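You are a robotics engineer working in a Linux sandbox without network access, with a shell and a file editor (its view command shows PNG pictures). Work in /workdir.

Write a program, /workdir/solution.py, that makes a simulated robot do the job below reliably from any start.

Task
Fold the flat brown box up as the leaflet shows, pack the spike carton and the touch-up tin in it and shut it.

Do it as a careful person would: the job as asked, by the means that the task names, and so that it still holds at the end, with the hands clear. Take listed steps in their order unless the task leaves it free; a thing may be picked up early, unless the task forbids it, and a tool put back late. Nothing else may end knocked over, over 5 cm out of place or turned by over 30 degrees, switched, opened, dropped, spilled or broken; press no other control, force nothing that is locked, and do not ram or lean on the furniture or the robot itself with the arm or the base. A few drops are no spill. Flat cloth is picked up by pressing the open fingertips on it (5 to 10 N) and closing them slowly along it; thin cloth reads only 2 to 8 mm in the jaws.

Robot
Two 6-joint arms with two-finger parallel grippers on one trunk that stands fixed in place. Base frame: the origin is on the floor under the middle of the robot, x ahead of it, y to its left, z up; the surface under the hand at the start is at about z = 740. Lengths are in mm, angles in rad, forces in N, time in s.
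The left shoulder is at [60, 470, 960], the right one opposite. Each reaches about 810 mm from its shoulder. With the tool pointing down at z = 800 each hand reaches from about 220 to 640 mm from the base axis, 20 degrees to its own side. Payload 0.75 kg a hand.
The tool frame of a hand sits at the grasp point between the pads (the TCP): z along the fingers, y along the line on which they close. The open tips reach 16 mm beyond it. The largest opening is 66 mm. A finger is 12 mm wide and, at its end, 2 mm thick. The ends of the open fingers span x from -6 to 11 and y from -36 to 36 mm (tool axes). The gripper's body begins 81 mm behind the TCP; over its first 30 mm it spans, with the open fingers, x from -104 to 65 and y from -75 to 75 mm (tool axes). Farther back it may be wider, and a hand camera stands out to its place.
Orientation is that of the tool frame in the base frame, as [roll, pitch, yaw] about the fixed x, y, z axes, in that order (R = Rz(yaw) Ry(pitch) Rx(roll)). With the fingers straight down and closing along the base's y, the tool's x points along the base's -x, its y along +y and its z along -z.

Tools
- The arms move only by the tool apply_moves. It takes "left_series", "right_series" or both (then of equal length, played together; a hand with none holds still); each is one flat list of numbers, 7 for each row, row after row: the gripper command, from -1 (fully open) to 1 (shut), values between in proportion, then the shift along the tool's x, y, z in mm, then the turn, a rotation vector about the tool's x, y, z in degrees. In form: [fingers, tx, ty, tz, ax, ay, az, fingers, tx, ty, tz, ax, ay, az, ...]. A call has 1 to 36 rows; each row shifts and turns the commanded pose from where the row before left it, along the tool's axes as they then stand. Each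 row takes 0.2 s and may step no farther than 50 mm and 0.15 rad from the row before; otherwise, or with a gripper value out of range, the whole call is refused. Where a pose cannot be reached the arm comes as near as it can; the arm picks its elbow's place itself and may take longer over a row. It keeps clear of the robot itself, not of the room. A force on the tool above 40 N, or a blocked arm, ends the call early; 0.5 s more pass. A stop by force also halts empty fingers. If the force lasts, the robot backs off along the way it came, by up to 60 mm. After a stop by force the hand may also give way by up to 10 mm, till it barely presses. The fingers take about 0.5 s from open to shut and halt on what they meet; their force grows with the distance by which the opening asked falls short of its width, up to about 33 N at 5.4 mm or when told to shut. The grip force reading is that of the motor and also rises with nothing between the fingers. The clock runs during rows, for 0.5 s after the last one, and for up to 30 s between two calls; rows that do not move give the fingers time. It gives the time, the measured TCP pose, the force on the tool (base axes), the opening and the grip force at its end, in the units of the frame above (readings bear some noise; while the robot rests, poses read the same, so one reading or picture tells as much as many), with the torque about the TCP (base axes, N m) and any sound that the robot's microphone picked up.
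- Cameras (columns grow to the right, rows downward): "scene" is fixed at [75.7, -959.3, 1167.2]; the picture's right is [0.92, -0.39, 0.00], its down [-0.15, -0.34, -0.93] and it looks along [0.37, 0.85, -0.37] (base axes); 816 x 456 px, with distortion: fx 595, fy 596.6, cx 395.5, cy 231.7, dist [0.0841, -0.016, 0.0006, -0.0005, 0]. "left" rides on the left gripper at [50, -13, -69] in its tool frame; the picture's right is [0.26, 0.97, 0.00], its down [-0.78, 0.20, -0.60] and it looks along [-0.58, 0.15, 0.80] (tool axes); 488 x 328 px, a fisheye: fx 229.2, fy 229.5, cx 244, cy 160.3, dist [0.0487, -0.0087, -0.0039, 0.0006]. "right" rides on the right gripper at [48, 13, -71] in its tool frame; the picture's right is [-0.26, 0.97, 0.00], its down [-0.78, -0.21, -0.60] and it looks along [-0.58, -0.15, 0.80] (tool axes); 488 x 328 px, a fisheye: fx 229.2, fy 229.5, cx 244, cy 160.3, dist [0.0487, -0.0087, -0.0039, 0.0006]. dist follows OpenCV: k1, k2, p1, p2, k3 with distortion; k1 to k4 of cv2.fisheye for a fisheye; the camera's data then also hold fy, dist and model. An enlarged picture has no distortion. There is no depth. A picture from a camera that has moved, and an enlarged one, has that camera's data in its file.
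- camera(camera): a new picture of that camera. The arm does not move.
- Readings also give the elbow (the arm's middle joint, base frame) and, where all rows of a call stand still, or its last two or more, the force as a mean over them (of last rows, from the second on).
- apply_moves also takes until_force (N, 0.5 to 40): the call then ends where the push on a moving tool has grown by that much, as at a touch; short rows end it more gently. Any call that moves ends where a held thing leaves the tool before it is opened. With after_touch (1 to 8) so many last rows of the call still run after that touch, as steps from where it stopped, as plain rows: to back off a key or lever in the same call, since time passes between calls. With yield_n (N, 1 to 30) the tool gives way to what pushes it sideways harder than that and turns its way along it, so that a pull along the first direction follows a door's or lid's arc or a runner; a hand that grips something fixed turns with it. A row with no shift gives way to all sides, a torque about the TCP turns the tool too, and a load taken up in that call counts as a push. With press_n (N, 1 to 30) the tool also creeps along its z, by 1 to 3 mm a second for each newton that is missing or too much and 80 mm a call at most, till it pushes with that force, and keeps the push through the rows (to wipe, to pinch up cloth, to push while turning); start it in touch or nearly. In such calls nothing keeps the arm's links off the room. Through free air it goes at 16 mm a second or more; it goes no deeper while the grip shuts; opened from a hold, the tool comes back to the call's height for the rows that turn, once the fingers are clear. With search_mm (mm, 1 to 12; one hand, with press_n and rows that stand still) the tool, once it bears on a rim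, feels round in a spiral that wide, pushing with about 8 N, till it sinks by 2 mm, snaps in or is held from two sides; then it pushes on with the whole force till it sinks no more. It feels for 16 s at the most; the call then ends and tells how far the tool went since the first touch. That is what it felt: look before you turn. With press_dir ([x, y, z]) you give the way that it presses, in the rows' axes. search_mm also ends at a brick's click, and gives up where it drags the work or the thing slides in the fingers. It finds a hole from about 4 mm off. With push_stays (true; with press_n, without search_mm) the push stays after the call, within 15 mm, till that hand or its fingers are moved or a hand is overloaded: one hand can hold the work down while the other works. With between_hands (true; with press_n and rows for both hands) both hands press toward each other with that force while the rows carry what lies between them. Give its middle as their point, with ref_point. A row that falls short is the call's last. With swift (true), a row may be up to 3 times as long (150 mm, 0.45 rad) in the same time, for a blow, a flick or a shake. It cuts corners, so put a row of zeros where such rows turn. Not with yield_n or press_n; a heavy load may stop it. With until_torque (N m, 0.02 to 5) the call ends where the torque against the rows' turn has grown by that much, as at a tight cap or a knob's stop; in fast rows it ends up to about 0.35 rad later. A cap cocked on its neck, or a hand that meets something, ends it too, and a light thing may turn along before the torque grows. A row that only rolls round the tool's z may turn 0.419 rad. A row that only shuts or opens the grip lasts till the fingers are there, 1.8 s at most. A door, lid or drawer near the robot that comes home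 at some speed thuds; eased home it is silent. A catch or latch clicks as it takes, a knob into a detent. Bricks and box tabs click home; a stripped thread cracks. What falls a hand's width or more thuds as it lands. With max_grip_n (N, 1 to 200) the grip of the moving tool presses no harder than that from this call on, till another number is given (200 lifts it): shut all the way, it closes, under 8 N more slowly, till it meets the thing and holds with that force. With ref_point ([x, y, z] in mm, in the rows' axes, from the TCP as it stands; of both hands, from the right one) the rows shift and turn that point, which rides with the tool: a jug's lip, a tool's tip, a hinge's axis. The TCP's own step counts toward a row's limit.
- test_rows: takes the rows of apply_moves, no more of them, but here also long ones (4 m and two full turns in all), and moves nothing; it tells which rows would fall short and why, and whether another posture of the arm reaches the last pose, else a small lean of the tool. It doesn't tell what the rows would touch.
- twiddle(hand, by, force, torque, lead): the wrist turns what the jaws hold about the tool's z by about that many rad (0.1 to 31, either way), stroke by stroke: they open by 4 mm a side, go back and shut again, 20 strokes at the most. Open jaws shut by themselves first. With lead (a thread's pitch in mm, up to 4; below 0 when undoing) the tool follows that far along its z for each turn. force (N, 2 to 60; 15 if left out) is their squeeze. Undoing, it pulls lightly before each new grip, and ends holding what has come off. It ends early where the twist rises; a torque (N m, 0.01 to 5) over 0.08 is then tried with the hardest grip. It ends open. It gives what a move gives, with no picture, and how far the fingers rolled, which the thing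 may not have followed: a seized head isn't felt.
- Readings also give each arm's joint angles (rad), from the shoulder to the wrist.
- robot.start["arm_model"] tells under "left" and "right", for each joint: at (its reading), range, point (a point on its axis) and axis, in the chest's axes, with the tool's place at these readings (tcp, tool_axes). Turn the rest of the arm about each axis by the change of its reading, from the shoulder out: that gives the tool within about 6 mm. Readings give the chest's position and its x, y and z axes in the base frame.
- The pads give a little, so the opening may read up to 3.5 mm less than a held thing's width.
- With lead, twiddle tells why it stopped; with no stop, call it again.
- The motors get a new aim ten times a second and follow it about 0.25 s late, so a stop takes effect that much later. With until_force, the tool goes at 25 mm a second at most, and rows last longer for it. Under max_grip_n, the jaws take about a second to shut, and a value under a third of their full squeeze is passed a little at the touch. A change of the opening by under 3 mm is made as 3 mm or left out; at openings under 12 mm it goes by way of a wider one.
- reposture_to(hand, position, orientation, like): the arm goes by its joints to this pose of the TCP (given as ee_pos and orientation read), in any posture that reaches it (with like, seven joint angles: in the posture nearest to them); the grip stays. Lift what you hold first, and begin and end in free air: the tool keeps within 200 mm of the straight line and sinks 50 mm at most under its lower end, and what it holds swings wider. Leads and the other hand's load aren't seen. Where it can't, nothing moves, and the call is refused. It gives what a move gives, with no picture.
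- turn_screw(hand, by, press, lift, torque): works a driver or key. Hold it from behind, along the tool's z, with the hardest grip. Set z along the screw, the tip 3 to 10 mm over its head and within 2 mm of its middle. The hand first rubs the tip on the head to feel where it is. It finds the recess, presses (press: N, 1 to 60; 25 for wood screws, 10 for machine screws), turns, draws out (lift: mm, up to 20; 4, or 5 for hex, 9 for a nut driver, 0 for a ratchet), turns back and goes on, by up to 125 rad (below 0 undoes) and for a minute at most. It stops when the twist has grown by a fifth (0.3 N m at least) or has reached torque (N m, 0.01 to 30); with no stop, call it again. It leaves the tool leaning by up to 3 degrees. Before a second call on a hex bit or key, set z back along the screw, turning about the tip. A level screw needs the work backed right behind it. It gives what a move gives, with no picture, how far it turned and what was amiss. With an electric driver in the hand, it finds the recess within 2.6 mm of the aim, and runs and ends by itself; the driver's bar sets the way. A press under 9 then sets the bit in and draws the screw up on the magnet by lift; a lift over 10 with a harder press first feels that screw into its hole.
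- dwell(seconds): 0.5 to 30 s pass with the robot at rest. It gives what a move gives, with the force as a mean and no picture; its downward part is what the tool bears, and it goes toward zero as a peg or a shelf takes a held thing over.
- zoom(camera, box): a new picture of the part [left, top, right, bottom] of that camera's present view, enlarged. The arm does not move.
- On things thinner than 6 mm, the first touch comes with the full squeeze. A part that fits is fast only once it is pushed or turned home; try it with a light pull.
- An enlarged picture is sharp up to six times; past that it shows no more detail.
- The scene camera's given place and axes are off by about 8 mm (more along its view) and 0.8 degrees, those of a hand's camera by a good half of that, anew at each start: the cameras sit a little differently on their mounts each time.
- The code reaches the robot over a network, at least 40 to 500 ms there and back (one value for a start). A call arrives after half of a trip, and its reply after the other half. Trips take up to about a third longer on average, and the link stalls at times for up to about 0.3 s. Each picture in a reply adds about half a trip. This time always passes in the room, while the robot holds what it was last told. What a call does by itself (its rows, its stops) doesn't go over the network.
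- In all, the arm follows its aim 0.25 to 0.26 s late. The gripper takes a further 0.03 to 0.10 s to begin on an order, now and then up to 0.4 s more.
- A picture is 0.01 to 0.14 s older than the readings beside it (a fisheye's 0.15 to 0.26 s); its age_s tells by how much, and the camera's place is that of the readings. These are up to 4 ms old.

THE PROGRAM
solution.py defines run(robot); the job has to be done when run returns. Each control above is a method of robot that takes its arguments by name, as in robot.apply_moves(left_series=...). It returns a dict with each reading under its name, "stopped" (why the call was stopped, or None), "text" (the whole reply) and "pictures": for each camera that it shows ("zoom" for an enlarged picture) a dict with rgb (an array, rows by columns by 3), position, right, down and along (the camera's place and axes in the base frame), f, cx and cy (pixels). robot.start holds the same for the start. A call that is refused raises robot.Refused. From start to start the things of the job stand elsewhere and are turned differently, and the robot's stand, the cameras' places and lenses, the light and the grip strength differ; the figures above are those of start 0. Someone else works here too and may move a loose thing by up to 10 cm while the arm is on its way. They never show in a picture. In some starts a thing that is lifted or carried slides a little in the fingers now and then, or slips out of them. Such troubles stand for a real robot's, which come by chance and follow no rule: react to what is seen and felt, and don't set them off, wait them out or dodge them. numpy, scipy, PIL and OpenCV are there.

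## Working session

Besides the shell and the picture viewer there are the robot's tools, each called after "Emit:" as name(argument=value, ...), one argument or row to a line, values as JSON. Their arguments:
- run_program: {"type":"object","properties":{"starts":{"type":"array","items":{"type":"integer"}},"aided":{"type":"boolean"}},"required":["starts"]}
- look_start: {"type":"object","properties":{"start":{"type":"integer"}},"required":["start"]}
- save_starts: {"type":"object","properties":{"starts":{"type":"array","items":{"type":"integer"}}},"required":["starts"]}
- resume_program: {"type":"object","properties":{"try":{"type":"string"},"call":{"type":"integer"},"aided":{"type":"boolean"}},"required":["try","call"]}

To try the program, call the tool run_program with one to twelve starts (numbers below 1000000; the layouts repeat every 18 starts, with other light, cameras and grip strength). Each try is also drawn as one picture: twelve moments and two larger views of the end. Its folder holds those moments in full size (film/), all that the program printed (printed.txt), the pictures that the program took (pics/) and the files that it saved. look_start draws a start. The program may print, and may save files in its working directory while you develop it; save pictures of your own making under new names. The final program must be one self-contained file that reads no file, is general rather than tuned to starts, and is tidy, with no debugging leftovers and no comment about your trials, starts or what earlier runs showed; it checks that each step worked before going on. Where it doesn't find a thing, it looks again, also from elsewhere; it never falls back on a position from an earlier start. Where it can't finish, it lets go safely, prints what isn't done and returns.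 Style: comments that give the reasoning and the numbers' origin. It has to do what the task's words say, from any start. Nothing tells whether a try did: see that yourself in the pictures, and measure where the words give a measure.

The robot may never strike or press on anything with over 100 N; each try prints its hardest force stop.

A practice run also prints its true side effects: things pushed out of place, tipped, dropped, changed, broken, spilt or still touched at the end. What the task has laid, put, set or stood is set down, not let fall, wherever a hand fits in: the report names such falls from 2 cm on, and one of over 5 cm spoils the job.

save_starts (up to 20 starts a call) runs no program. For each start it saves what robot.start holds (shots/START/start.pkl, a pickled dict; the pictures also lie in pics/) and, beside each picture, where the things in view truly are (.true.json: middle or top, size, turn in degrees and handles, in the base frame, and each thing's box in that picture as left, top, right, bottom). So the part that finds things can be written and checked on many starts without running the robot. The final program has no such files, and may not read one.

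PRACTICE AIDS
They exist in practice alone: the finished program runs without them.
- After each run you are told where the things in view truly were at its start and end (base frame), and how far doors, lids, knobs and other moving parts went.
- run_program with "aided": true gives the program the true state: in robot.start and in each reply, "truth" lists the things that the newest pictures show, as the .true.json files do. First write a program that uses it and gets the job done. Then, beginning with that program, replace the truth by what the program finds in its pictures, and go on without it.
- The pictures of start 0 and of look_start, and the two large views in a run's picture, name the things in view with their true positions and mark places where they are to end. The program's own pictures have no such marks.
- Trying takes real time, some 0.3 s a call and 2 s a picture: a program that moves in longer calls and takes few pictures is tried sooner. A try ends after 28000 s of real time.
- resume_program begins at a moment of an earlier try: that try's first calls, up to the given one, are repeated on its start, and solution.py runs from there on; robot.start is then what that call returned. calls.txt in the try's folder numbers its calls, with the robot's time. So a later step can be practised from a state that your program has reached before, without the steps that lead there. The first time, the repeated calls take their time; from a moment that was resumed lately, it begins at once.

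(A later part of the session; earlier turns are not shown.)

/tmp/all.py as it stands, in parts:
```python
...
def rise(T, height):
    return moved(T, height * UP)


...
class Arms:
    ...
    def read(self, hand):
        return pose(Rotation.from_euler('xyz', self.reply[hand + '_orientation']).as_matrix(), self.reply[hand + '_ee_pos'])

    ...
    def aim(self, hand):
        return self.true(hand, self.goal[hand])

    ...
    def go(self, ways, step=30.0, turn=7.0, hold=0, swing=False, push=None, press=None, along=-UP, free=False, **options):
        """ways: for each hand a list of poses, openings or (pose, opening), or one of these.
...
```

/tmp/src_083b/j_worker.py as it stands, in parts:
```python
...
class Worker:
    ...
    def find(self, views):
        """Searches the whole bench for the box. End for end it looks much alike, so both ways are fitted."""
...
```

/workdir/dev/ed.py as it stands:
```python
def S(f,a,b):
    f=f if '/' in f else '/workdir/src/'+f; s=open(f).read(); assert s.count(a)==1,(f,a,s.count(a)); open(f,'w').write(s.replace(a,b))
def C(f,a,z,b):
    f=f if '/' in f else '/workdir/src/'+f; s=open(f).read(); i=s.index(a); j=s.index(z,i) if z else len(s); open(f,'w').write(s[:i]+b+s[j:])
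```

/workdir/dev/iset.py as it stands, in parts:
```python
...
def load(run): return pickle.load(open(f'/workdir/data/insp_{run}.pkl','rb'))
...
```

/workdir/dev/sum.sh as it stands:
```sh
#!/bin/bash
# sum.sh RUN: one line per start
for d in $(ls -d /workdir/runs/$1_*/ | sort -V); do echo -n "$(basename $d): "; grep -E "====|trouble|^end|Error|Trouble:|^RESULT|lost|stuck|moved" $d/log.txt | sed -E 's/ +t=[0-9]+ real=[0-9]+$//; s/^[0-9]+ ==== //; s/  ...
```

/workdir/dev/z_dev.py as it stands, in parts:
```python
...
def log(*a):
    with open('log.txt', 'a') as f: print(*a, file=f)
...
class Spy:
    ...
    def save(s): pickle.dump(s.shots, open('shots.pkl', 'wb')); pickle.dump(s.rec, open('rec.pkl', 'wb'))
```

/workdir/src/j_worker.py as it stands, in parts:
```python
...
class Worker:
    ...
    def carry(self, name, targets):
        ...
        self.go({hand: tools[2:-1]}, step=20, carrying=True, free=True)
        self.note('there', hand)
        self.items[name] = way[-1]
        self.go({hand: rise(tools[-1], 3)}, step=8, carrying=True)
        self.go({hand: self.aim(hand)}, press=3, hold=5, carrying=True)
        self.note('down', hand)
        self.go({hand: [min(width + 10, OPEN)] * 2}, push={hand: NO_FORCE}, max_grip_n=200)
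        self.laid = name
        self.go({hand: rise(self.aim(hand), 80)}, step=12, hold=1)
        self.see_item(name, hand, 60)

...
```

Emit:
run_program(
  starts=[1022,1025,1030,1048,1014,1013],
  aided=true,
)

```text
start 1022: the program ran to its end; ended at 1232 s after 616 calls; force stops 1, the hardest at 40 N; side effects: none; picture: runs/102_start1022/film.png
truly, at the start (base frame, mm): flat brown box middle [419.0, -67.0, 742.0], turned 175.0 degrees; spike carton middle [605.0, 207.0, 750.0], turned 147.0 degrees; flat brown box inside top [418.0, -69.0, 743.0], turned 175.0 degrees; touch-up tin middle [420.0, 229.0, 750.0], turned -140.0 degrees; flat brown box right side middle [306.0, -57.0, 742.0], turned to -0.0 degrees (shut 90.0, open 0.0); flat brown box right back ear middle [297.0, -164.0, 742.0], turned to -0.0 degrees (shut 90.0, open 0.0); flat brown box right front ear middle [315.0, 50.0, 742.0], turned to -0.0 degrees (shut 90.0, open 0.0); flat brown box back wall middle [409.0, -175.0, 742.0], turned to -0.1 degrees (shut 90.0, open 0.0); flat brown box inner wall middle [433.0, 100.0, 742.0], turned to 0.0 degrees (shut 90.0, open 0.0); flat brown box front wall middle [428.0, 41.0, 742.0], turned to 0.0 degrees (shut 90.0, open 0.0); flat brown box right lid wing middle [298.0, -272.0, 741.0], turned to -0.0 degrees (shut 90.0, open 0.0); flat brown box wall top middle [431.0, 71.0, 742.0], turned to -0.0 degrees (shut 90.0, open 0.0); flat brown box lid middle [400.0, -277.0, 741.0], turned to 0.1 degrees (shut 90.0, open 0.0); flat brown box left side middle [531.0, -77.0, 742.0], turned to -0.0 degrees (shut 90.0, open 0.0); flat brown box left back ear middle [522.0, -184.0, 742.0], turned to -0.0 degrees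 (shut 90.0, open 0.0); flat brown box left front ear middle [541.0, 30.0, 742.0], turned to -0.0 degrees (shut 90.0, open 0.0)
truly, at the end (base frame, mm): flat brown box middle [406.0, 16.0, 741.0], turned -178.0 degrees; blue spike middle [551.0, -455.0, 785.0], turned -90.0 degrees; blue spike middle [601.0, -455.0, 785.0], turned -90.0 degrees; flat brown box wall top middle [404.0, 95.0, 795.0], turned to 84.6 degrees (shut 90.0, open 0.0); flat brown box front wall middle [404.0, 98.0, 768.0], turned to 89.5 degrees (shut 90.0, open 0.0); flat brown box right front ear middle [346.0, 93.0, 768.0], turned to 89.6 degrees (shut 90.0, open 0.0); flat brown box inner wall middle [404.0, 91.0, 769.0], turned to 94.6 degrees (shut 90.0, open 0.0); drilled block middle [628.0, -455.0, 760.0], turned -90.0 degrees; blue spike middle [653.0, -455.0, 785.0], turned -90.0 degrees; flat brown box back wall middle [408.0, -66.0, 768.0], turned to 87.8 degrees (shut 90.0, open 0.0); flat brown box lid middle [406.0, 9.0, 791.0], turned to 94.6 degrees (shut 90.0, open 0.0); blue spike middle [707.0, -455.0, 785.0], turned -90.0 degrees; flat brown box right side middle [319.0, 14.0, 768.0], turned to 89.7 degrees (shut 90.0, open 0.0); flat brown box right lid wing middle [327.0, 10.0, 771.0], turned to 97.8 degrees (shut 90.0, open 0.0); flat brown box left side middle [493.0, 19.0, 768.0], turned to 89.7 degrees (shut 90.0, open 0.0)
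truly, parts that move: flat brown box right side turns from 90 (shut) to 0 (open) degrees: -0 at the start, -0 to 160.7 on the way, 89.7 at the end; flat brown box right back ear turns from 90 (shut) to 0 (open) degrees: -0 at the start, -76.9 to 141.6 on the way, 89.5 at the end; flat brown box right front ear turns from 90 (shut) to 0 (open) degrees: -0 at the start, -77 to 139.5 on the way, 89.6 at the end; flat brown box back wall turns from 90 (shut) to 0 (open) degrees: -0.1 at the start, -1.6 to 90.5 on the way, 87.8 at the end; flat brown box inner wall turns from 90 (shut) to 0 (open) degrees: 0 at the start, 0 to 109.8 on the way, 94.6 at the end; flat brown box front wall turns from 90 (shut) to 0 (open) degrees: 0 at the start, -0.1 to 91.9 on the way, 89.5 at the end; flat brown box right lid wing turns from 90 (shut) to 0 (open) degrees: -0 at the start, -0 to 172 on the way, 97.8 at the end; flat brown box wall top turns from 90 (shut) to 0 (open) degrees: -0 at the start, -0.2 to 97 on the way, 84.6 at the end

start 1025: the program ran to its end; ended at 1465 s after 705 calls; force stops 2, the hardest at 40 N; side effects: none; picture: runs/102_start1025/film.png
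truly, at the start (base frame, mm): flat brown box middle [482.0, -186.0, 742.0], turned 169.0 degrees; spike carton middle [564.0, 74.0, 750.0], turned 19.0 degrees; flat brown box inside top [481.0, -188.0, 743.0], turned 169.0 degrees; touch-up tin middle [375.0, 83.0, 750.0], turned 42.0 degrees; flat brown box right side middle [371.0, -165.0, 742.0], turned to -0.0 degrees (shut 90.0, open 0.0); flat brown box right back ear middle [350.0, -270.0, 742.0], turned to -0.0 degrees (shut 90.0, open 0.0); flat brown box right front ear middle [391.0, -59.0, 742.0], turned to -0.0 degrees (shut 90.0, open 0.0); flat brown box back wall middle [461.0, -292.0, 742.0], turned to -0.1 degrees (shut 90.0, open 0.0); flat brown box front wall middle [502.0, -80.0, 742.0], turned to 0.0 degrees (shut 90.0, open 0.0); flat brown box inner wall middle [514.0, -22.0, 742.0], turned to 0.0 degrees (shut 90.0, open 0.0); flat brown box right lid wing middle [340.0, -377.0, 741.0], turned to -0.0 degrees (shut 90.0, open 0.0); flat brown box wall top middle [508.0, -50.0, 742.0], turned to -0.0 degrees (shut 90.0, open 0.0); flat brown box lid middle [442.0, -393.0, 741.0], turned to 0.1 degrees (shut 90.0, open 0.0); flat brown box left side middle [593.0, -208.0, 742.0], turned to -0.0 degrees (shut 90.0, open 0.0); flat brown box left back ear middle [572.0, -313.0, 742.0], turned to -0.0 degrees (shut 90.0, open 0.0); flat brown box left front ear middle [613.0, -102.0, 742.0], turned to -0.0 degrees (shut 90.0, open 0.0)
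truly, at the end (base frame, mm): flat brown box middle [402.0, 24.0, 741.0], turned -179.0 degrees; flat brown box wall top middle [400.0, 103.0, 794.0], turned to 90.8 degrees (shut 90.0, open 0.0); flat brown box front wall middle [400.0, 106.0, 768.0], turned to 89.5 degrees (shut 90.0, open 0.0); flat brown box inner wall middle [400.0, 99.0, 768.0], turned to 88.4 degrees (shut 90.0, open 0.0); flat brown box lid flap middle [401.0, 95.0, 767.0], turned to 85.6 degrees (shut 90.0, open 0.0); flat brown box back wall middle [404.0, -58.0, 768.0], turned to 87.8 degrees (shut 90.0, open 0.0); blue spike middle [551.0, -605.0, 785.0], turned -90.0 degrees; flat brown box lid middle [402.0, 17.0, 792.0], turned to 94.2 degrees (shut 90.0, open 0.0); flat brown box right side middle [316.0, 23.0, 768.0], turned to 91.2 degrees (shut 90.0, open 0.0); flat brown box right lid wing middle [323.0, 18.0, 772.0], turned to 98.4 degrees (shut 90.0, open 0.0); blue spike middle [601.0, -605.0, 785.0], turned -90.0 degrees; flat brown box left side middle [489.0, 26.0, 768.0], turned to 89.7 degrees (shut 90.0, open 0.0); drilled block middle [628.0, -605.0, 760.0], turned -90.0 degrees; blue spike middle [653.0, -605.0, 785.0], turned -90.0 degrees; blue spike middle [707.0, -605.0, 785.0], turned -90.0 degrees
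truly, parts that move: flat brown box right side turns from 90 (shut) to 0 (open) degrees: -0 at the start, -0 to 160.9 on the way, 91.2 at the end; flat brown box right back ear turns from 90 (shut) to 0 (open) degrees: -0 at the start, -77.8 to 141.2 on the way, 89.5 at the end; flat brown box right front ear turns from 90 (shut) to 0 (open) degrees: -0 at the start, -77.8 to 138.7 on the way, 89.6 at the end; flat brown box back wall turns from 90 (shut) to 0 (open) degrees: -0.1 at the start, -1.6 to 90.5 on the way, 87.8 at the end; flat brown box front wall turns from 90 (shut) to 0 (open) degrees: 0 at the start, -1.2 to 91.1 on the way, 89.5 at the end; flat brown box inner wall turns from 90 (shut) to 0 (open) degrees: 0 at the start, -1.5 to 109.8 on the way, 88.4 at the end; flat brown box right lid wing turns from 90 (shut) to 0 (open) degrees: -0 at the start, -0 to 172 on the way, 98.4 at the end; flat brown box wall top turns from 90 (shut) to 0 (open) degrees: -0 at the start, -1.5 to 98.4 on the way, 90.8 at the end

start 1030: the program ran to its end; ended at 1177 s after 588 calls; force stops 0; side effects: none; picture: runs/102_start1030/film.png
truly, at the start (base frame, mm): flat brown box middle [428.0, -48.0, 741.0], turned 39.0 degrees; spike carton middle [624.0, 221.0, 750.0], turned 93.0 degrees; flat brown box inside top [427.0, -47.0, 743.0], turned 39.0 degrees; touch-up tin middle [354.0, 295.0, 750.0], turned -46.0 degrees; flat brown box left side middle [340.0, -119.0, 741.0], turned to -0.0 degrees (shut 90.0, open 0.0); flat brown box left back ear middle [273.0, -35.0, 741.0], turned to 0.0 degrees (shut 90.0, open 0.0); flat brown box back wall middle [360.0, 36.0, 741.0], turned to -0.0 degrees (shut 90.0, open 0.0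); flat brown box left front ear middle [407.0, -203.0, 741.0], turned to -0.0 degrees (shut 90.0, open 0.0); flat brown box front wall middle [496.0, -133.0, 741.0], turned to -0.0 degrees (shut 90.0, open 0.0); flat brown box right lid wing middle [374.0, 183.0, 741.0], turned to 0.0 degrees (shut 90.0, open 0.0); flat brown box left lid wing middle [214.0, 55.0, 741.0], turned to 0.0 degrees (shut 90.0, open 0.0); flat brown box lid middle [296.0, 116.0, 741.0], turned to 0.0 degrees (shut 90.0, open 0.0); flat brown box right side middle [516.0, 23.0, 741.0], turned to -0.0 degrees (shut 90.0, open 0.0); flat brown box wall top middle [515.0, -156.0, 741.0], turned to -0.0 degrees (shut 90.0, open 0.0); flat brown box right back ear middle [449.0, 106.0, 741.0], turned to 0.0 degrees (shut 90.0, open 0.0); flat brown box inner wall middle [533.0, -179.0, 741.0], turned to -0.0 degrees (shut 90.0, open 0.0)
truly, at the end (base frame, mm): flat brown box middle [408.0, -22.0, 741.0], turned -1.0 degrees; blue spike middle [501.0, -405.0, 785.0], turned -90.0 degrees; blue spike middle [551.0, -405.0, 785.0], turned -90.0 degrees; blue spike middle [603.0, -405.0, 785.0], turned -90.0 degrees; flat brown box wall top middle [407.0, -101.0, 794.0], turned to 90.8 degrees (shut 90.0, open 0.0); drilled block middle [578.0, -405.0, 760.0], turned -90.0 degrees; flat brown box front wall middle [407.0, -104.0, 768.0], turned to 89.5 degrees (shut 90.0, open 0.0); flat brown box inner wall middle [407.0, -97.0, 768.0], turned to 88.5 degrees (shut 90.0, open 0.0); blue spike middle [657.0, -405.0, 785.0], turned -90.0 degrees; flat brown box back wall middle [410.0, 60.0, 768.0], turned to 87.8 degrees (shut 90.0, open 0.0); flat brown box left back ear middle [353.0, 57.0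, 768.0], turned to 89.5 degrees (shut 90.0, open 0.0); flat brown box lid middle [409.0, -15.0, 791.0], turned to 94.7 degrees (shut 90.0, open 0.0); flat brown box left side middle [322.0, -21.0, 768.0], turned to 89.7 degrees (shut 90.0, open 0.0); flat brown box left lid wing middle [330.0, -16.0, 771.0], turned to 98.5 degrees (shut 90.0, open 0.0); flat brown box right side middle [495.0, -24.0, 768.0], turned to 89.7 degrees (shut 90.0, open 0.0); short shutter middle [548.0, -700.0, 806.0], turned -90.0 degrees
truly, parts that move: flat brown box left side turns from 90 (shut) to 0 (open) degrees: -0 at the start, -0 to 160.6 on the way, 89.7 at the end; flat brown box left back ear turns from 90 (shut) to 0 (open) degrees: 0 at the start, -76.6 to 141.3 on the way, 89.5 at the end; flat brown box back wall turns from 90 (shut) to 0 (open) degrees: -0 at the start, -1.3 to 90.5 on the way, 87.8 at the end; flat brown box left front ear turns from 90 (shut) to 0 (open) degrees: -0 at the start, -76.6 to 139.3 on the way, 89.6 at the end; flat brown box front wall turns from 90 (shut) to 0 (open) degrees: -0 at the start, -0.1 to 90.7 on the way, 89.5 at the end; flat brown box right lid wing turns from 90 (shut) to 0 (open) degrees: 0 at the start, 0 to 172 on the way, 99.2 at the end; flat brown box left lid wing turns from 90 (shut) to 0 (open) degrees: 0 at the start, 0 to 172 on the way, 98.5 at the end; flat brown box lid turns from 90 (shut) to 0 (open) degrees: 0 at the start, -1.1 to 94.7 on the way, 94.7 at the end

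start 1048: the program ran to its end; ended at 1232 s after 557 calls; force stops 0; side effects: none; picture: runs/102_start1048/film.png
truly, at the start (base frame, mm): flat brown box middle [428.0, -48.0, 741.0], turned 39.0 degrees; spike carton middle [624.0, 221.0, 750.0], turned 93.0 degrees; flat brown box inside top [427.0, -47.0, 743.0], turned 39.0 degrees; touch-up tin middle [354.0, 295.0, 750.0], turned -46.0 degrees; flat brown box left side middle [340.0, -119.0, 741.0], turned to -0.0 degrees (shut 90.0, open 0.0); flat brown box left back ear middle [273.0, -35.0, 741.0], turned to 0.0 degrees (shut 90.0, open 0.0); flat brown box back wall middle [360.0, 36.0, 741.0], turned to -0.0 degrees (shut 90.0, open 0.0); flat brown box left front ear middle [407.0, -203.0, 741.0], turned to -0.0 degrees (shut 90.0, open 0.0); flat brown box front wall middle [496.0, -133.0, 741.0], turned to -0.0 degrees (shut 90.0, open 0.0); flat brown box left lid wing middle [214.0, 55.0, 741.0], turned to 0.0 degrees (shut 90.0, open 0.0); flat brown box lid middle [296.0, 116.0, 741.0], turned to 0.0 degrees (shut 90.0, open 0.0); flat brown box right side middle [516.0, 23.0, 741.0], turned to -0.0 degrees (shut 90.0, open 0.0); flat brown box wall top middle [515.0, -156.0, 741.0], turned to -0.0 degrees (shut 90.0, open 0.0); flat brown box right back ear middle [449.0, 106.0, 741.0], turned to 0.0 degrees (shut 90.0, open 0.0); flat brown box inner wall middle [533.0, -179.0, 741.0], turned to -0.0 degrees (shut 90.0, open 0.0); flat brown box right front ear middle [584.0, -61.0, 741.0], turned to -0.0 degrees (shut 90.0, open 0.0)
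truly, at the end (base frame, mm): blue spike middle [501.0, -405.0, 785.0], turned -90.0 degrees; blue spike middle [551.0, -405.0, 785.0], turned -90.0 degrees; blue spike middle [603.0, -405.0, 785.0], turned -90.0 degrees; drilled block middle [578.0, -405.0, 760.0], turned -90.0 degrees; flat brown box wall top middle [406.0, -94.0, 794.0], turned to 90.8 degrees (shut 90.0, open 0.0); flat brown box front wall middle [405.0, -98.0, 768.0], turned to 89.5 degrees (shut 90.0, open 0.0); flat brown box inner wall middle [406.0, -90.0, 768.0], turned to 88.4 degrees (shut 90.0, open 0.0); blue spike middle [657.0, -405.0, 785.0], turned -90.0 degrees; flat brown box back wall middle [414.0, 67.0, 768.0], turned to 87.8 degrees (shut 90.0, open 0.0); flat brown box lid middle [410.0, -9.0, 791.0], turned to 94.6 degrees (shut 90.0, open 0.0); flat brown box left side middle [323.0, -11.0, 768.0], turned to 89.7 degrees (shut 90.0, open 0.0); flat brown box left lid wing middle [331.0, -7.0, 771.0], turned to 98.2 degrees (shut 90.0, open 0.0); flat brown box right side middle [496.0, -20.0, 768.0], turned to 89.7 degrees (shut 90.0, open 0.0); short shutter middle [548.0, -700.0, 806.0], turned -90.0 degrees
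truly, parts that move: flat brown box left side turns from 90 (shut) to 0 (open) degrees: -0 at the start, -0 to 160.8 on the way, 89.7 at the end; flat brown box left back ear turns from 90 (shut) to 0 (open) degrees: 0 at the start, -77.5 to 141 on the way, 89.5 at the end; flat brown box back wall turns from 90 (shut) to 0 (open) degrees: -0 at the start, -1.6 to 90.5 on the way, 87.8 at the end; flat brown box left front ear turns from 90 (shut) to 0 (open) degrees: -0 at the start, -77.5 to 139.4 on the way, 89.6 at the end; flat brown box front wall turns from 90 (shut) to 0 (open) degrees: -0 at the start, -1.2 to 91.4 on the way, 89.5 at the end; flat brown box left lid wing turns from 90 (shut) to 0 (open) degrees: 0 at the start, 0 to 172 on the way, 98.2 at the end; flat brown box lid turns from 90 (shut) to 0 (open) degrees: 0 at the start, -0.9 to 94.7 on the way, 94.6 at the end; flat brown box right side turns from 90 (shut) to 0 (open) degrees: -0 at the start, -0 to 161.1 on the way, 89.7 at the end

start 1014: the program crashed; ended at 1121 s after 545 calls; force stops 0; side effects: none; picture: runs/102_start1014/film.png
truly, at the start (base frame, mm): flat brown box middle [457.0, -54.0, 742.0], turned 16.0 degrees; spike carton middle [315.0, 187.0, 753.0], turned -82.0 degrees; flat brown box inside top [456.0, -52.0, 743.0], turned 16.0 degrees; touch-up tin middle [631.0, 266.0, 750.0], turned 34.0 degrees; flat brown box lid flap middle [369.0, 243.0, 741.0], turned to 0.0 degrees (shut 90.0, open 0.0); flat brown box lid middle [397.0, 149.0, 741.0], turned to 0.0 degrees (shut 90.0, open 0.0); flat brown box right lid wing middle [494.0, 181.0, 741.0], turned to 0.0 degrees (shut 90.0, open 0.0); flat brown box left lid wing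 middle [298.0, 123.0, 741.0], turned to 0.0 degrees (shut 90.0, open 0.0); flat brown box back wall middle [426.0, 50.0, 741.0], turned to -0.0 degrees (shut 90.0, open 0.0); flat brown box right back ear middle [535.0, 81.0, 742.0], turned to 0.0 degrees (shut 90.0, open 0.0); flat brown box left side middle [348.0, -86.0, 741.0], turned to 0.0 degrees (shut 90.0, open 0.0); flat brown box left back ear middle [318.0, 17.0, 741.0], turned to 0.0 degrees (shut 90.0, open 0.0); flat brown box left front ear middle [379.0, -189.0, 741.0], turned to 0.0 degrees (shut 90.0, open 0.0); flat brown box right side middle [565.0, -22.0, 742.0], turned to -0.0 degrees (shut 90.0, open 0.0); flat brown box front wall middle [487.0, -158.0, 741.0], turned to 0.0 degrees (shut 90.0, open 0.0); flat brown box wall top middle [496.0, -186.0, 741.0], turned to 0.0 degrees (shut 90.0, open 0.0)
truly, at the end (base frame, mm): flat brown box middle [403.0, -24.0, 741.0], turned -1.0 degrees; blue spike middle [551.0, -455.0, 785.0], turned -90.0 degrees; flat brown box wall top middle [402.0, -103.0, 795.0], turned to 89.7 degrees (shut 90.0, open 0.0); flat brown box front wall middle [402.0, -106.0, 768.0], turned to 89.5 degrees (shut 90.0, open 0.0); flat brown box inner wall middle [402.0, -99.0, 768.0], turned to 89.5 degrees (shut 90.0, open 0.0); blue spike middle [601.0, -455.0, 785.0], turned -90.0 degrees; flat brown box back wall middle [405.0, 58.0, 768.0], turned to 87.8 degrees (shut 90.0, open 0.0); flat brown box left back ear middle [347.0, 55.0, 768.0], turned to 89.5 degrees (shut 90.0, open 0.0); drilled block middle [628.0, -455.0, 760.0], turned -90.0 degrees; blue spike middle [653.0, -455.0, 785.0], turned -90.0 degrees; flat brown box lid middle [403.0, -17.0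, 791.0], turned to 94.7 degrees (shut 90.0, open 0.0); flat brown box left side middle [316.0, -23.0, 768.0], turned to 89.7 degrees (shut 90.0, open 0.0); flat brown box left lid wing middle [324.0, -18.0, 771.0], turned to 98.1 degrees (shut 90.0, open 0.0); flat brown box right side middle [490.0, -26.0, 768.0], turned to 89.7 degrees (shut 90.0, open 0.0); blue spike middle [707.0, -455.0, 785.0], turned -90.0 degrees
truly, parts that move: flat brown box lid flap turns from 90 (shut) to 0 (open) degrees: 0 at the start, 0 to 118.6 on the way, 85.1 at the end; flat brown box lid turns from 90 (shut) to 0 (open) degrees: 0 at the start, -1 to 94.7 on the way, 94.7 at the end; flat brown box right lid wing turns from 90 (shut) to 0 (open) degrees: 0 at the start, 0 to 172 on the way, 98.7 at the end; flat brown box left lid wing turns from 90 (shut) to 0 (open) degrees: 0 at the start, 0 to 172 on the way, 98.1 at the end; flat brown box back wall turns from 90 (shut) to 0 (open) degrees: -0 at the start, -1.7 to 90.5 on the way, 87.8 at the end; flat brown box right back ear turns from 90 (shut) to 0 (open) degrees: 0 at the start, -78.7 to 137.8 on the way, 89.5 at the end; flat brown box left side turns from 90 (shut) to 0 (open) degrees: 0 at the start, 0 to 160.6 on the way, 89.7 at the end; flat brown box left back ear turns from 90 (shut) to 0 (open) degrees: 0 at the start, -77 to 141.4 on the way, 89.5 at the end
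Traceback (most recent call last):
  File "solution.py", line 2226, in run
    pickle.dump(J.states, open('states.pkl', 'wb')); spy.save()
    ~~~~~~~~~~~^^^^^^^^^^^^^^^^^^^^^^^^^^^^^^^^^^^^
AttributeError: Can't get local object 'hook.<locals>.fetch'

start 1013: the program crashed; ended at 1316 s after 681 calls; force stops 0; side effects: none; picture: runs/102_start1013/film.png
truly, at the start (base frame, mm): flat brown box middle [474.0, -116.0, 742.0], turned -177.0 degrees; spike carton middle [405.0, 150.0, 750.0], turned -43.0 degrees; flat brown box inside top [474.0, -118.0, 743.0], turned -177.0 degrees; touch-up tin middle [600.0, 105.0, 750.0], turned -175.0 degrees; flat brown box right side middle [361.0, -122.0, 742.0], turned to -0.0 degrees (shut 90.0, open 0.0); flat brown box right back ear middle [366.0, -229.0, 742.0], turned to -0.0 degrees (shut 90.0, open 0.0); flat brown box right front ear middle [356.0, -14.0, 742.0], turned to -0.0 degrees (shut 90.0, open 0.0); flat brown box inner wall middle [466.0, 51.0, 742.0], turned to 0.0 degrees (shut 90.0, open 0.0); flat brown box back wall middle [479.0, -224.0, 742.0], turned to -0.1 degrees (shut 90.0, open 0.0); flat brown box wall top middle [467.0, 22.0, 742.0], turned to -0.0 degrees (shut 90.0, open 0.0); flat brown box right lid wing middle [382.0, -335.0, 741.0], turned to -0.0 degrees (shut 90.0, open 0.0); flat brown box front wall middle [469.0, -8.0, 742.0], turned to 0.0 degrees (shut 90.0, open 0.0); flat brown box lid middle [484.0, -327.0, 741.0], turned to 0.1 degrees (shut 90.0, open 0.0); flat brown box left side middle [587.0, -111.0, 742.0], turned to -0.0 degrees (shut 90.0, open 0.0); flat brown box left back ear middle [592.0, -218.0, 742.0], turned to -0.0 degrees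 (shut 90.0, open 0.0); flat brown box left front ear middle [582.0, -3.0, 742.0], turned to -0.0 degrees (shut 90.0, open 0.0)
truly, at the end (base frame, mm): flat brown box middle [412.0, 8.0, 741.0], turned -179.0 degrees; blue spike middle [501.0, -505.0, 785.0], turned -90.0 degrees; blue spike middle [551.0, -505.0, 785.0], turned -90.0 degrees; flat brown box wall top middle [410.0, 86.0, 795.0], turned to 90.4 degrees (shut 90.0, open 0.0); blue spike middle [603.0, -505.0, 785.0], turned -90.0 degrees; drilled block middle [578.0, -505.0, 760.0], turned -90.0 degrees; flat brown box front wall middle [410.0, 90.0, 768.0], turned to 89.5 degrees (shut 90.0, open 0.0); flat brown box right front ear middle [353.0, 85.0, 768.0], turned to 89.6 degrees (shut 90.0, open 0.0); flat brown box inner wall middle [411.0, 83.0, 768.0], turned to 88.9 degrees (shut 90.0, open 0.0); flat brown box back wall middle [413.0, -75.0, 768.0], turned to 87.8 degrees (shut 90.0, open 0.0); blue spike middle [657.0, -505.0, 785.0], turned -90.0 degrees; flat brown box lid middle [412.0, 1.0, 791.0], turned to 94.6 degrees (shut 90.0, open 0.0); flat brown box right side middle [325.0, 7.0, 768.0], turned to 89.7 degrees (shut 90.0, open 0.0); flat brown box right lid wing middle [332.0, 2.0, 771.0], turned to 97.6 degrees (shut 90.0, open 0.0); flat brown box left side middle [498.0, 9.0, 768.0], turned to 89.7 degrees (shut 90.0, open 0.0)
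truly, parts that move: flat brown box right side turns from 90 (shut) to 0 (open) degrees: -0 at the start, -0 to 160.7 on the way, 89.7 at the end; flat brown box right back ear turns from 90 (shut) to 0 (open) degrees: -0 at the start, -77.3 to 142 on the way, 89.5 at the end; flat brown box right front ear turns from 90 (shut) to 0 (open) degrees: -0 at the start, -77.4 to 138.6 on the way, 89.6 at the end; flat brown box inner wall turns from 90 (shut) to 0 (open) degrees: 0 at the start, 0 to 110.2 on the way, 88.9 at the end; flat brown box back wall turns from 90 (shut) to 0 (open) degrees: -0.1 at the start, -1.7 to 90.5 on the way, 87.8 at the end; flat brown box wall top turns from 90 (shut) to 0 (open) degrees: -0 at the start, -0.1 to 98.6 on the way, 90.4 at the end; flat brown box right lid wing turns from 90 (shut) to 0 (open) degrees: -0 at the start, -0 to 172 on the way, 97.6 at the end; flat brown box front wall turns from 90 (shut) to 0 (open) degrees: 0 at the start, 0 to 91.6 on the way, 89.5 at the end
Traceback (most recent call last):
  File "solution.py", line 2226, in run
    pickle.dump(J.states, open('states.pkl', 'wb')); spy.save()
    ~~~~~~~~~~~^^^^^^^^^^^^^^^^^^^^^^^^^^^^^^^^^^^^
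AttributeError: Can't get local object 'hook.<locals>.fetch'
```

```bash
cd /workdir; dev/sum.sh 102 | sed -E 's/be[+-];|fe[+-];//g'; awk '/==== spike carton/,/==== touch-up/' runs/102_start1030/log.txt | cut -c1-170 | head -42; grep -c "OLD PLANNER" runs/102_*/log.txt | tr '\n' ' '
```

```text
102_start1013: near;15 trouble the carton is not where it was;near;far;front bent;front wall;tabs;back wall;329 moved carton (530,148,-88);329 trouble an item has been moved;AGAIN Once more, back wall: an item has been moved;back wall;wing+;wing-;flap;lid up;tabs again;carton;tin;lid shut;RESULT The box is packed and shut.;end n=681;
102_start1014: near;far;front bent;front wall;tabs;back wall;wing-;wing+;flap;lid up;tabs again;carton;tin;lid shut;RESULT The box is packed and shut.;end n=545;
102_start1022: near;far;front bent;front wall;tabs;back wall;wing+;356 trouble out of reach;wing+;377 trouble (left hand):  40 N ;wing+;wing-;flap;lid up;tabs again;carton;tin;lid shut;RESULT The box is packed and shut.;end n=616;
102_start1025: near;near;143 trouble (left hand):  40 N ;near;far;front bent;front wall;tabs;back wall;wing+;wing-;flap;lid up;582 trouble (left hand):  40 N ;lid up;tabs again;carton;tin;lid shut;RESULT The box is packed and shut.;end n=705;
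102_start1030: near;far;front bent;front wall;tabs;back wall;wing-;wing+;flap;lid up;tabs again;carton;carton;tin;lid shut;RESULT The box is packed and shut.;end n=588;
102_start1048: near;far;front bent;front wall;tabs;back wall;wing-;wing+;flap;lid up;tabs again;carton;467 trouble the carton is not where it was;carton;tin;lid shut;RESULT The box is packed and shut.;end n=557;
467 ==== spike carton  t=948 real=901
467 plan m=7 left | 
467 carry spike carton L(-4,168,202)(-1,0,-3) w66 f(-6,5,-2) (377,-8,89) | 
471 item spike carton (620,222,93) | 
475 item spike carton (620,222,93) | 
478 felt L(216,244,5)(2,3,0) w66 f(-9,3,10) | 
480 grip L(216,244,6)(2,2,-1) w49 f(-4,1,2) | ton(628,221,750,93,0)
481 lift L(214,244,17)(0,3,-6) w49 f(12,-3,-4) | ton(626,221,761,93,1)
482 way L(204,205,21)(-2,-1,-2) w49 f(0,0,-2) | ton(615,182,765,93,1)
483 way L(193,168,25)(-1,-2,2) w49 f(-11,4,2) | ton(605,145,770,92,0)
484 way L(180,134,25)(-1,-1,2) w49 f(-10,4,2) | ton(591,111,769,92,1)
485 way L(162,107,69)(-1,2,-5) w49 f(1,-1,-4) | ton(572,84,813,91,1)
486 way L(142,78,71)(0,-1,-3) w49 f(13,-8,-3) | ton(552,55,816,91,1)
487 way L(115,56,70)(0,-1,-4) w49 f(12,-8,-3) | ton(524,34,815,90,1)
488 way L(85,40,73)(1,-1,-2) w49 f(11,-7,-4) | ton(494,18,817,90,1)
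489 way L(51,28,73)(1,0,-1) w49 f(8,-8,-4) | ton(460,6,818,90,1)
490 way L(14,18,73)(1,1,-2) w49 f(8,-7,-3) | ton(423,-3,817,90,1)
491 way L(-24,10,73)(2,1,-1) w49 f(7,-7,-4) | ton(384,-12,818,89,1)
491 there L(-24,10,73)(2,1,-1) w49 f(7,-7,-4) | 
493 down L(-25,12,9)(1,3,0) w49 f(-2,3,8) | ton(384,-9,753,89,0)
496 item spike carton (380,-30,88) | 
AGAIN Once more, spike carton: it did not come out right

496 ==== spike carton  t=992 real=933
496 plan m=14 right | 
496 carry spike carton R(-26,-310,197)(2,1,7) w66 f(1,0,-1) (429,-8,89) | 
501 item spike carton (379,-5,88) | 
501 carry spike carton R(-22,-10,67)(1,-1,-3) w66 f(2,1,1) (429,-8,89) | 
505 item spike carton (378,-6,88) | 
507 item spike carton (378,-4,88) | 
510 felt R(-27,15,5)(-2,-2,0) w66 f(-4,-5,6) | 
512 grip R(-27,16,5)(-2,-1,-1) w49 f(1,2,0) | 
513 lift R(-27,16,73)(-2,-1,-2) w49 f(0,1,-5) | ton(384,-9,821,89,0)
514 way R(-17,15,80)(2,-1,5) w49 f(-5,-7,0) | ton(394,-10,827,89,0)
515 way R(-13,15,78)(1,-1,3) w49 f(-5,-8,0) | ton(398,-11,826,89,0)
516 way R(-7,15,28)(2,-1,5) w49 f(0,1,2) | ton(403,-11,776,89,0)
517 way R(-3,14,27)(1,-1,4) w49 f(-5,-7,1) | ton(407,-12,775,89,0)
518 way R(2,14,26)(1,-1,3) w49 f(-6,-8,1) | ton(412,-12,774,89,0)
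519 way R(7,14,26)(1,-1,3) w49 f(-5,-8,2) | ton(418,-12,774,89,0)
520 way R(12,14,27)(1,0,4) w49 f(-6,-7,1) | ton(422,-12,775,89,0)
521 way R(16,14,73)(0,0,-1) w49 f(1,2,-5) | ton(427,-12,821,89,0)
522 way R(23,13,78)(2,0,3) w49 f(-7,-7,0) | ton(434,-13,825,89,0)
runs/102_start1013/log.txt:0 runs/102_start1014/log.txt:0 runs/102_start1022/log.txt:0 runs/102_start1025/log.txt:0 runs/102_start1030/log.txt:1 runs/102_start1048/log.txt:0 
```

```bash
cd /workdir; for s in 1025 1014 1013; do echo "## $s"; grep -E " (fetch|felt|drawn|trouble|carry) |^[0-9]+ item |AGAIN" runs/102_start$s/log.txt | awk '/fetch/{f=1} f' | cut -c1-150 | head -14; done
```

```text
## 1025
## 1014
444 fetch spike carton L(-3,169,218)(1,0,-4) w66 f(-4,4,-2) (576,220,760) (-10,39,0) | 
450 item spike carton (585,195,120) | 
456 felt L(164,242,21)(1,1,0) w0 f(-7,3,5) | 
457 drawn L(154,276,21)(3,-3,0) w0 f(7,-4,8) | ton(576,225,750,120,0)
462 item spike carton (576,230,120) | 
462 carry spike carton L(156,288,72)(4,2,3) w66 f(9,-2,-3) (379,-8,89) | 
468 item spike carton (576,231,120) | 
471 item spike carton (576,230,120) | 
474 felt L(164,254,1)(-3,2,0) w65 f(-4,3,10) | 
483 item spike carton (380,-10,88) | 
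483 fetch touch-up tin L(-24,12,84)(2,2,-2) w60 f(1,-1,-4) (635,274,760) (20,35,0) | 
487 item touch-up tin (632,268,0) | 
490 felt L(222,295,24)(1,1,0) w0 f(-6,1,6) | 
491 drawn L(242,331,23)(2,3,0) w0 f(-7,1,8) | tin(654,302,750,0,0)
## 1013
579 fetch spike carton L(-4,-158,164)(-2,2,4) w66 f(0,0,-5) (529,194,760) (35,20,0) | 
585 item spike carton (530,171,-88) | 
590 felt L(-125,-173,21)(1,0,0) w0 f(2,0,9) | 
591 drawn L(-158,-193,21)(3,-1,0) w0 f(9,-3,7) | ton(565,196,750,-91,0)
596 item spike carton (562,193,-88) | 
596 carry spike carton L(-159,-190,72)(-1,1,2) w66 f(-8,4,-3) (379,5,-90) | 
600 item spike carton (562,193,-90) | 
602 item spike carton (561,194,-88) | 
605 felt L(-155,-177,1)(1,-1,0) w66 f(4,-3,6) | 
614 item spike carton (377,5,-92) | 
614 fetch touch-up tin L(26,12,83)(0,0,-1) w60 f(-1,1,-3) (601,103,760) (40,0,0) | 
621 item touch-up tin (602,98,0) | 
626 felt L(-197,-79,28)(0,1,0) w0 f(-1,1,6) | 
627 drawn L(-235,-82,28)(3,-3,0) w0 f(10,-3,7) | tin(638,109,750,0,0)
```

```bash
cd /workdir; cat > /tmp/jump.py <<'P'
import glob,pickle,numpy as np,re
for d in sorted(glob.glob('runs/0[89]*')+glob.glob('runs/102*')):
    try: rec=pickle.load(open(d+'/rec.pkl','rb')); log=open(d+'/log.txt').read()
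    except Exception: continue
    steps=[(int(a),b) for a,b in re.findall(r'\n(\d+) ==== (.*?)  ',log)]
    out=[]
    for a,b in zip(rec,rec[1:]):
        low=min(min(e['r'][h+'_ee_pos'][2] for h in('left','right')) for e in (b,))
        st=([s for n,s in steps if n<b['n']] or ['-'])[-1]
        if a['place'] is not None and b['place'] is not None and np.hypot(*(a['place']-b['place'])[:2])>30 and low>810 and min(a['r'][h+'_ee_pos'][2] for h in('left','right'))>800: out.append('BOX@%d %s %.0f'%(b['n'],st,np.hypot(*(a['place']-b['place'])[:2])))
        for k in a['items']:
            p,q=a['items'][k],b['items'][k]
            if p and q and 'centre' in p and 'centre' in q and np.hypot(*np.subtract(p['centre'],q['centre'])[:2])>25 and p['centre'][2]<756 and q['centre'][2]<756 and all(abs(b['r'][h+'_gripper_width']-51)>5 for h in('left','right')): out.append('%s@%d %s %.0f'%(k[-3:],b['n'],st,np.hypot(*np.subtract(p['centre'],q['centre'])[:2])))
    if out: print(d[5:].replace('start',''),'; '.join(out[:4]))
P
python3 /tmp/jump.py | cut -c1-150 | tail -32
python3 - <<'P'
from PIL import Image
import glob
a='/workdir/runs/100_start1030/pics/'; 
b=sorted(glob.glob('/workdir/runs/102_start1030/pics/*_left.png')); b=[f for f in b if 508<=int(f.split('/')[-1][:3])<=545]; print([f[-12:] for f in b])
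P
```

```text
083_2 ton@11 near side 46
083_7 tin@26 near side 52; tin@27 near side 35; BOX@71 near side 64; BOX@83 near side 54
084_43 ton@15 near side 100
084_49 tin@34 near side 79
085_26 BOX@462 flap 68
086_35 ton@784 lid shut 29
087_58 tin@16 near side 58
087_60 ton@432 spike carton 47
087_62 ton@486 spike carton 52
087_65 ton@470 spike carton 74
087_67 ton@16 near side 81
089_81 tin@496 touch-up tin 81
089_85 tin@68 near side 49; tin@72 near side 30; tin@73 near side 37
089_87 tin@33 near side 77
090_93 BOX@704 lid shut 300
090_96 BOX@367 front wall 305; BOX@368 front wall 38
098_109 tin@33 near side 54
102_1048 ton@462 spike carton 60
['511_left.png', '515_left.png', '536_left.png']
```

```bash
cd /workdir; python3 - <<'P'
from PIL import Image
import json,numpy as np
a='/workdir/runs/100_start1030/pics/'; b='/workdir/runs/102_start1030/pics/'
fs=[a+'511_left',a+'524_left',b+'515_left',b+'536_left']
W=Image.new('RGB',(488*2,656))
for k,f in enumerate(fs):
    im=Image.open(f+'.png').convert('RGB'); W.paste(im,(488*(k%2),328*(k//2))); j=json.load(open(f+'.json')); print(f[-28:],{q:np.round(j[q],2).tolist() for q in j if q in('position','along','right')})
W.save('/tmp/m.png')
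P
```

```text
/100_start1030/pics/511_left {'position': [610.5, 299.0, 829.4], 'right': [0.96, 0.27, -0.11], 'along': [0.22, -0.91, -0.34]}
/100_start1030/pics/524_left {'position': [375.3, 72.2, 889.3], 'right': [0.97, 0.2, -0.12], 'along': [0.14, -0.92, -0.37]}
/102_start1030/pics/515_left {'position': [611.0, 303.9, 831.4], 'right': [0.95, 0.27, -0.13], 'along': [0.22, -0.91, -0.35]}
/102_start1030/pics/536_left {'position': [374.9, 73.7, 878.9], 'right': [0.97, 0.21, -0.13], 'along': [0.15, -0.92, -0.37]}
```

View /tmp/m.png

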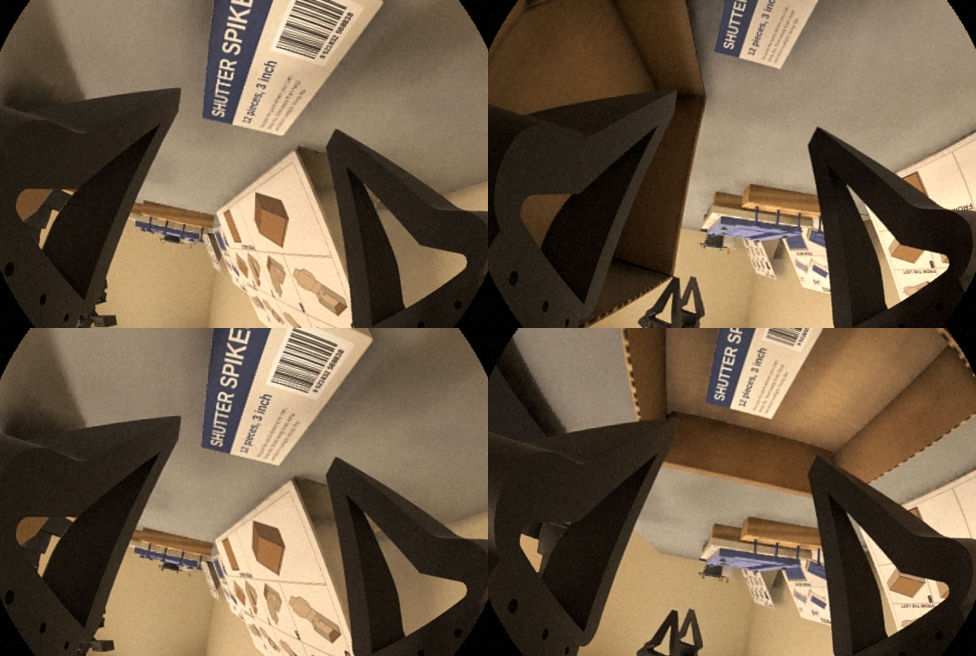

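```bash
cd /workdir; python3 - <<'P'
exec(open('/workdir/dev/ed.py').read())
S('j_worker.py',"""        self.go({hand: rise(self.aim(hand), 80)}, step=12, hold=1)
""","""        self.go({hand: rise(self.aim(hand), 50)}, step=12, hold=1)
""")
import pickle
rec={e['n']:e for e in pickle.load(open('/workdir/runs/102_start1022/rec.pkl','rb'))}
t=rec[356]['r']['text']; i=t.find('out of reach'); print(t[max(0,i-200):i+330]); print(rec[356]['r']['stopped'])
P
awk '$1>=348 && $1<=400' runs/102_start1022/log.txt | cut -c1-165 | grep -v "items\|survey"; echo; awk '$1>=574 && $1<=583' runs/102_start1025/log.txt | cut -c1-165
```

```text
]
right_torque: [-0.51, 0.6, 0.0]
right_gripper_width: 65.8
right_grip_force: 0.7
right_joint angles: [1.129, 0.525, 0.0, 1.943, -0.333, 0.386, -0.428]
right_elbow: [146.1, -287.1, 1190.1]
right hand out of reach, approached as far as the arm can: row 11 (row 11: the arm would meet the robot's body; short by 0.0 mm and 0.0 rad)
right joints allow a turn about the tool's z of: [3.491, -0.873]
chest position: [-0.6, -0.1, 960.0]
chest axes: [[1.0, 0.0, 0.0006], [0.0, 1.0, 0.0], [-0.0006, 0.0, 1.0]]
None
350 look all 1.00/525 err(3,-4,0) d(-1,1,0) [T=34 FW=87 BW=0 L=0] WT+11 IW-12 be--4 | T=35
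350 ==== wing+  t=628 real=609
350 plan m=8 right along(82,207) side-12 flip1 | 
352 look right 1.00/107 err(4,-4,0) d(0,0,0) WT+11 IW-12 be--4 | 
355 hold L(-16,205,8)(2,-2,0) w0 f(3,-3,26) | box(395,123,-179)d(0,-1,1)
356 trouble out of reach | 
374 look all 1.00/494 err(3,-3,0) d(-1,0,0) [T=29 W+=0] WT+11 IW-12 | 
374 ==== wing+  t=682 real=664
374 plan m=9 right along(82,207) side0 flip1 | 
376 look right 1.00/121 err(4,-2,0) d(-1,-1,0) WT+11 IW-12 | 
377 trouble stopped in row 3 (left hand): the force on the tool passed its limit at 40 N (the readings are from after the stop); the commanded pose is now the measur
395 look all 1.00/510 err(3,-3,0) d(0,1,0) [] WT+11 IW-12 | 
395 ==== wing+  t=731 real=709
395 slide (398,120,180) (0,230) | 
397 look right 0.98/104 err(3,-3,0) d(0,0,0) WT+11 IW-12 | 

575 look left 1.00/154 err(1,-5,1) d(0,0,0) WT+5 IW-8 be+-4 | 
578 grip L(82,11,95)(-3,0,1) w2 f(-5,10,0) | box(404,124,179)d(-4,1,0)
579 . L(84,-7,80)(-1,0,2) w2 f(-4,7,0) | BW=11 T=24 box(401,126,180)d(3,-2,1)
580 . L(83,-20,59)(-2,1,2) w2 f(-3,6,-1) | BW=23 T=12 box(402,124,180)d(-1,2,0)
581 . L(84,-30,38)(-1,0,3) w2 f(-4,5,1) | BW=35 T=0
582 trouble stopped in row 6 (left hand): the force on the tool passed its limit at 40 N (the readings are from after the stop); the commanded pose is now the measur
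```

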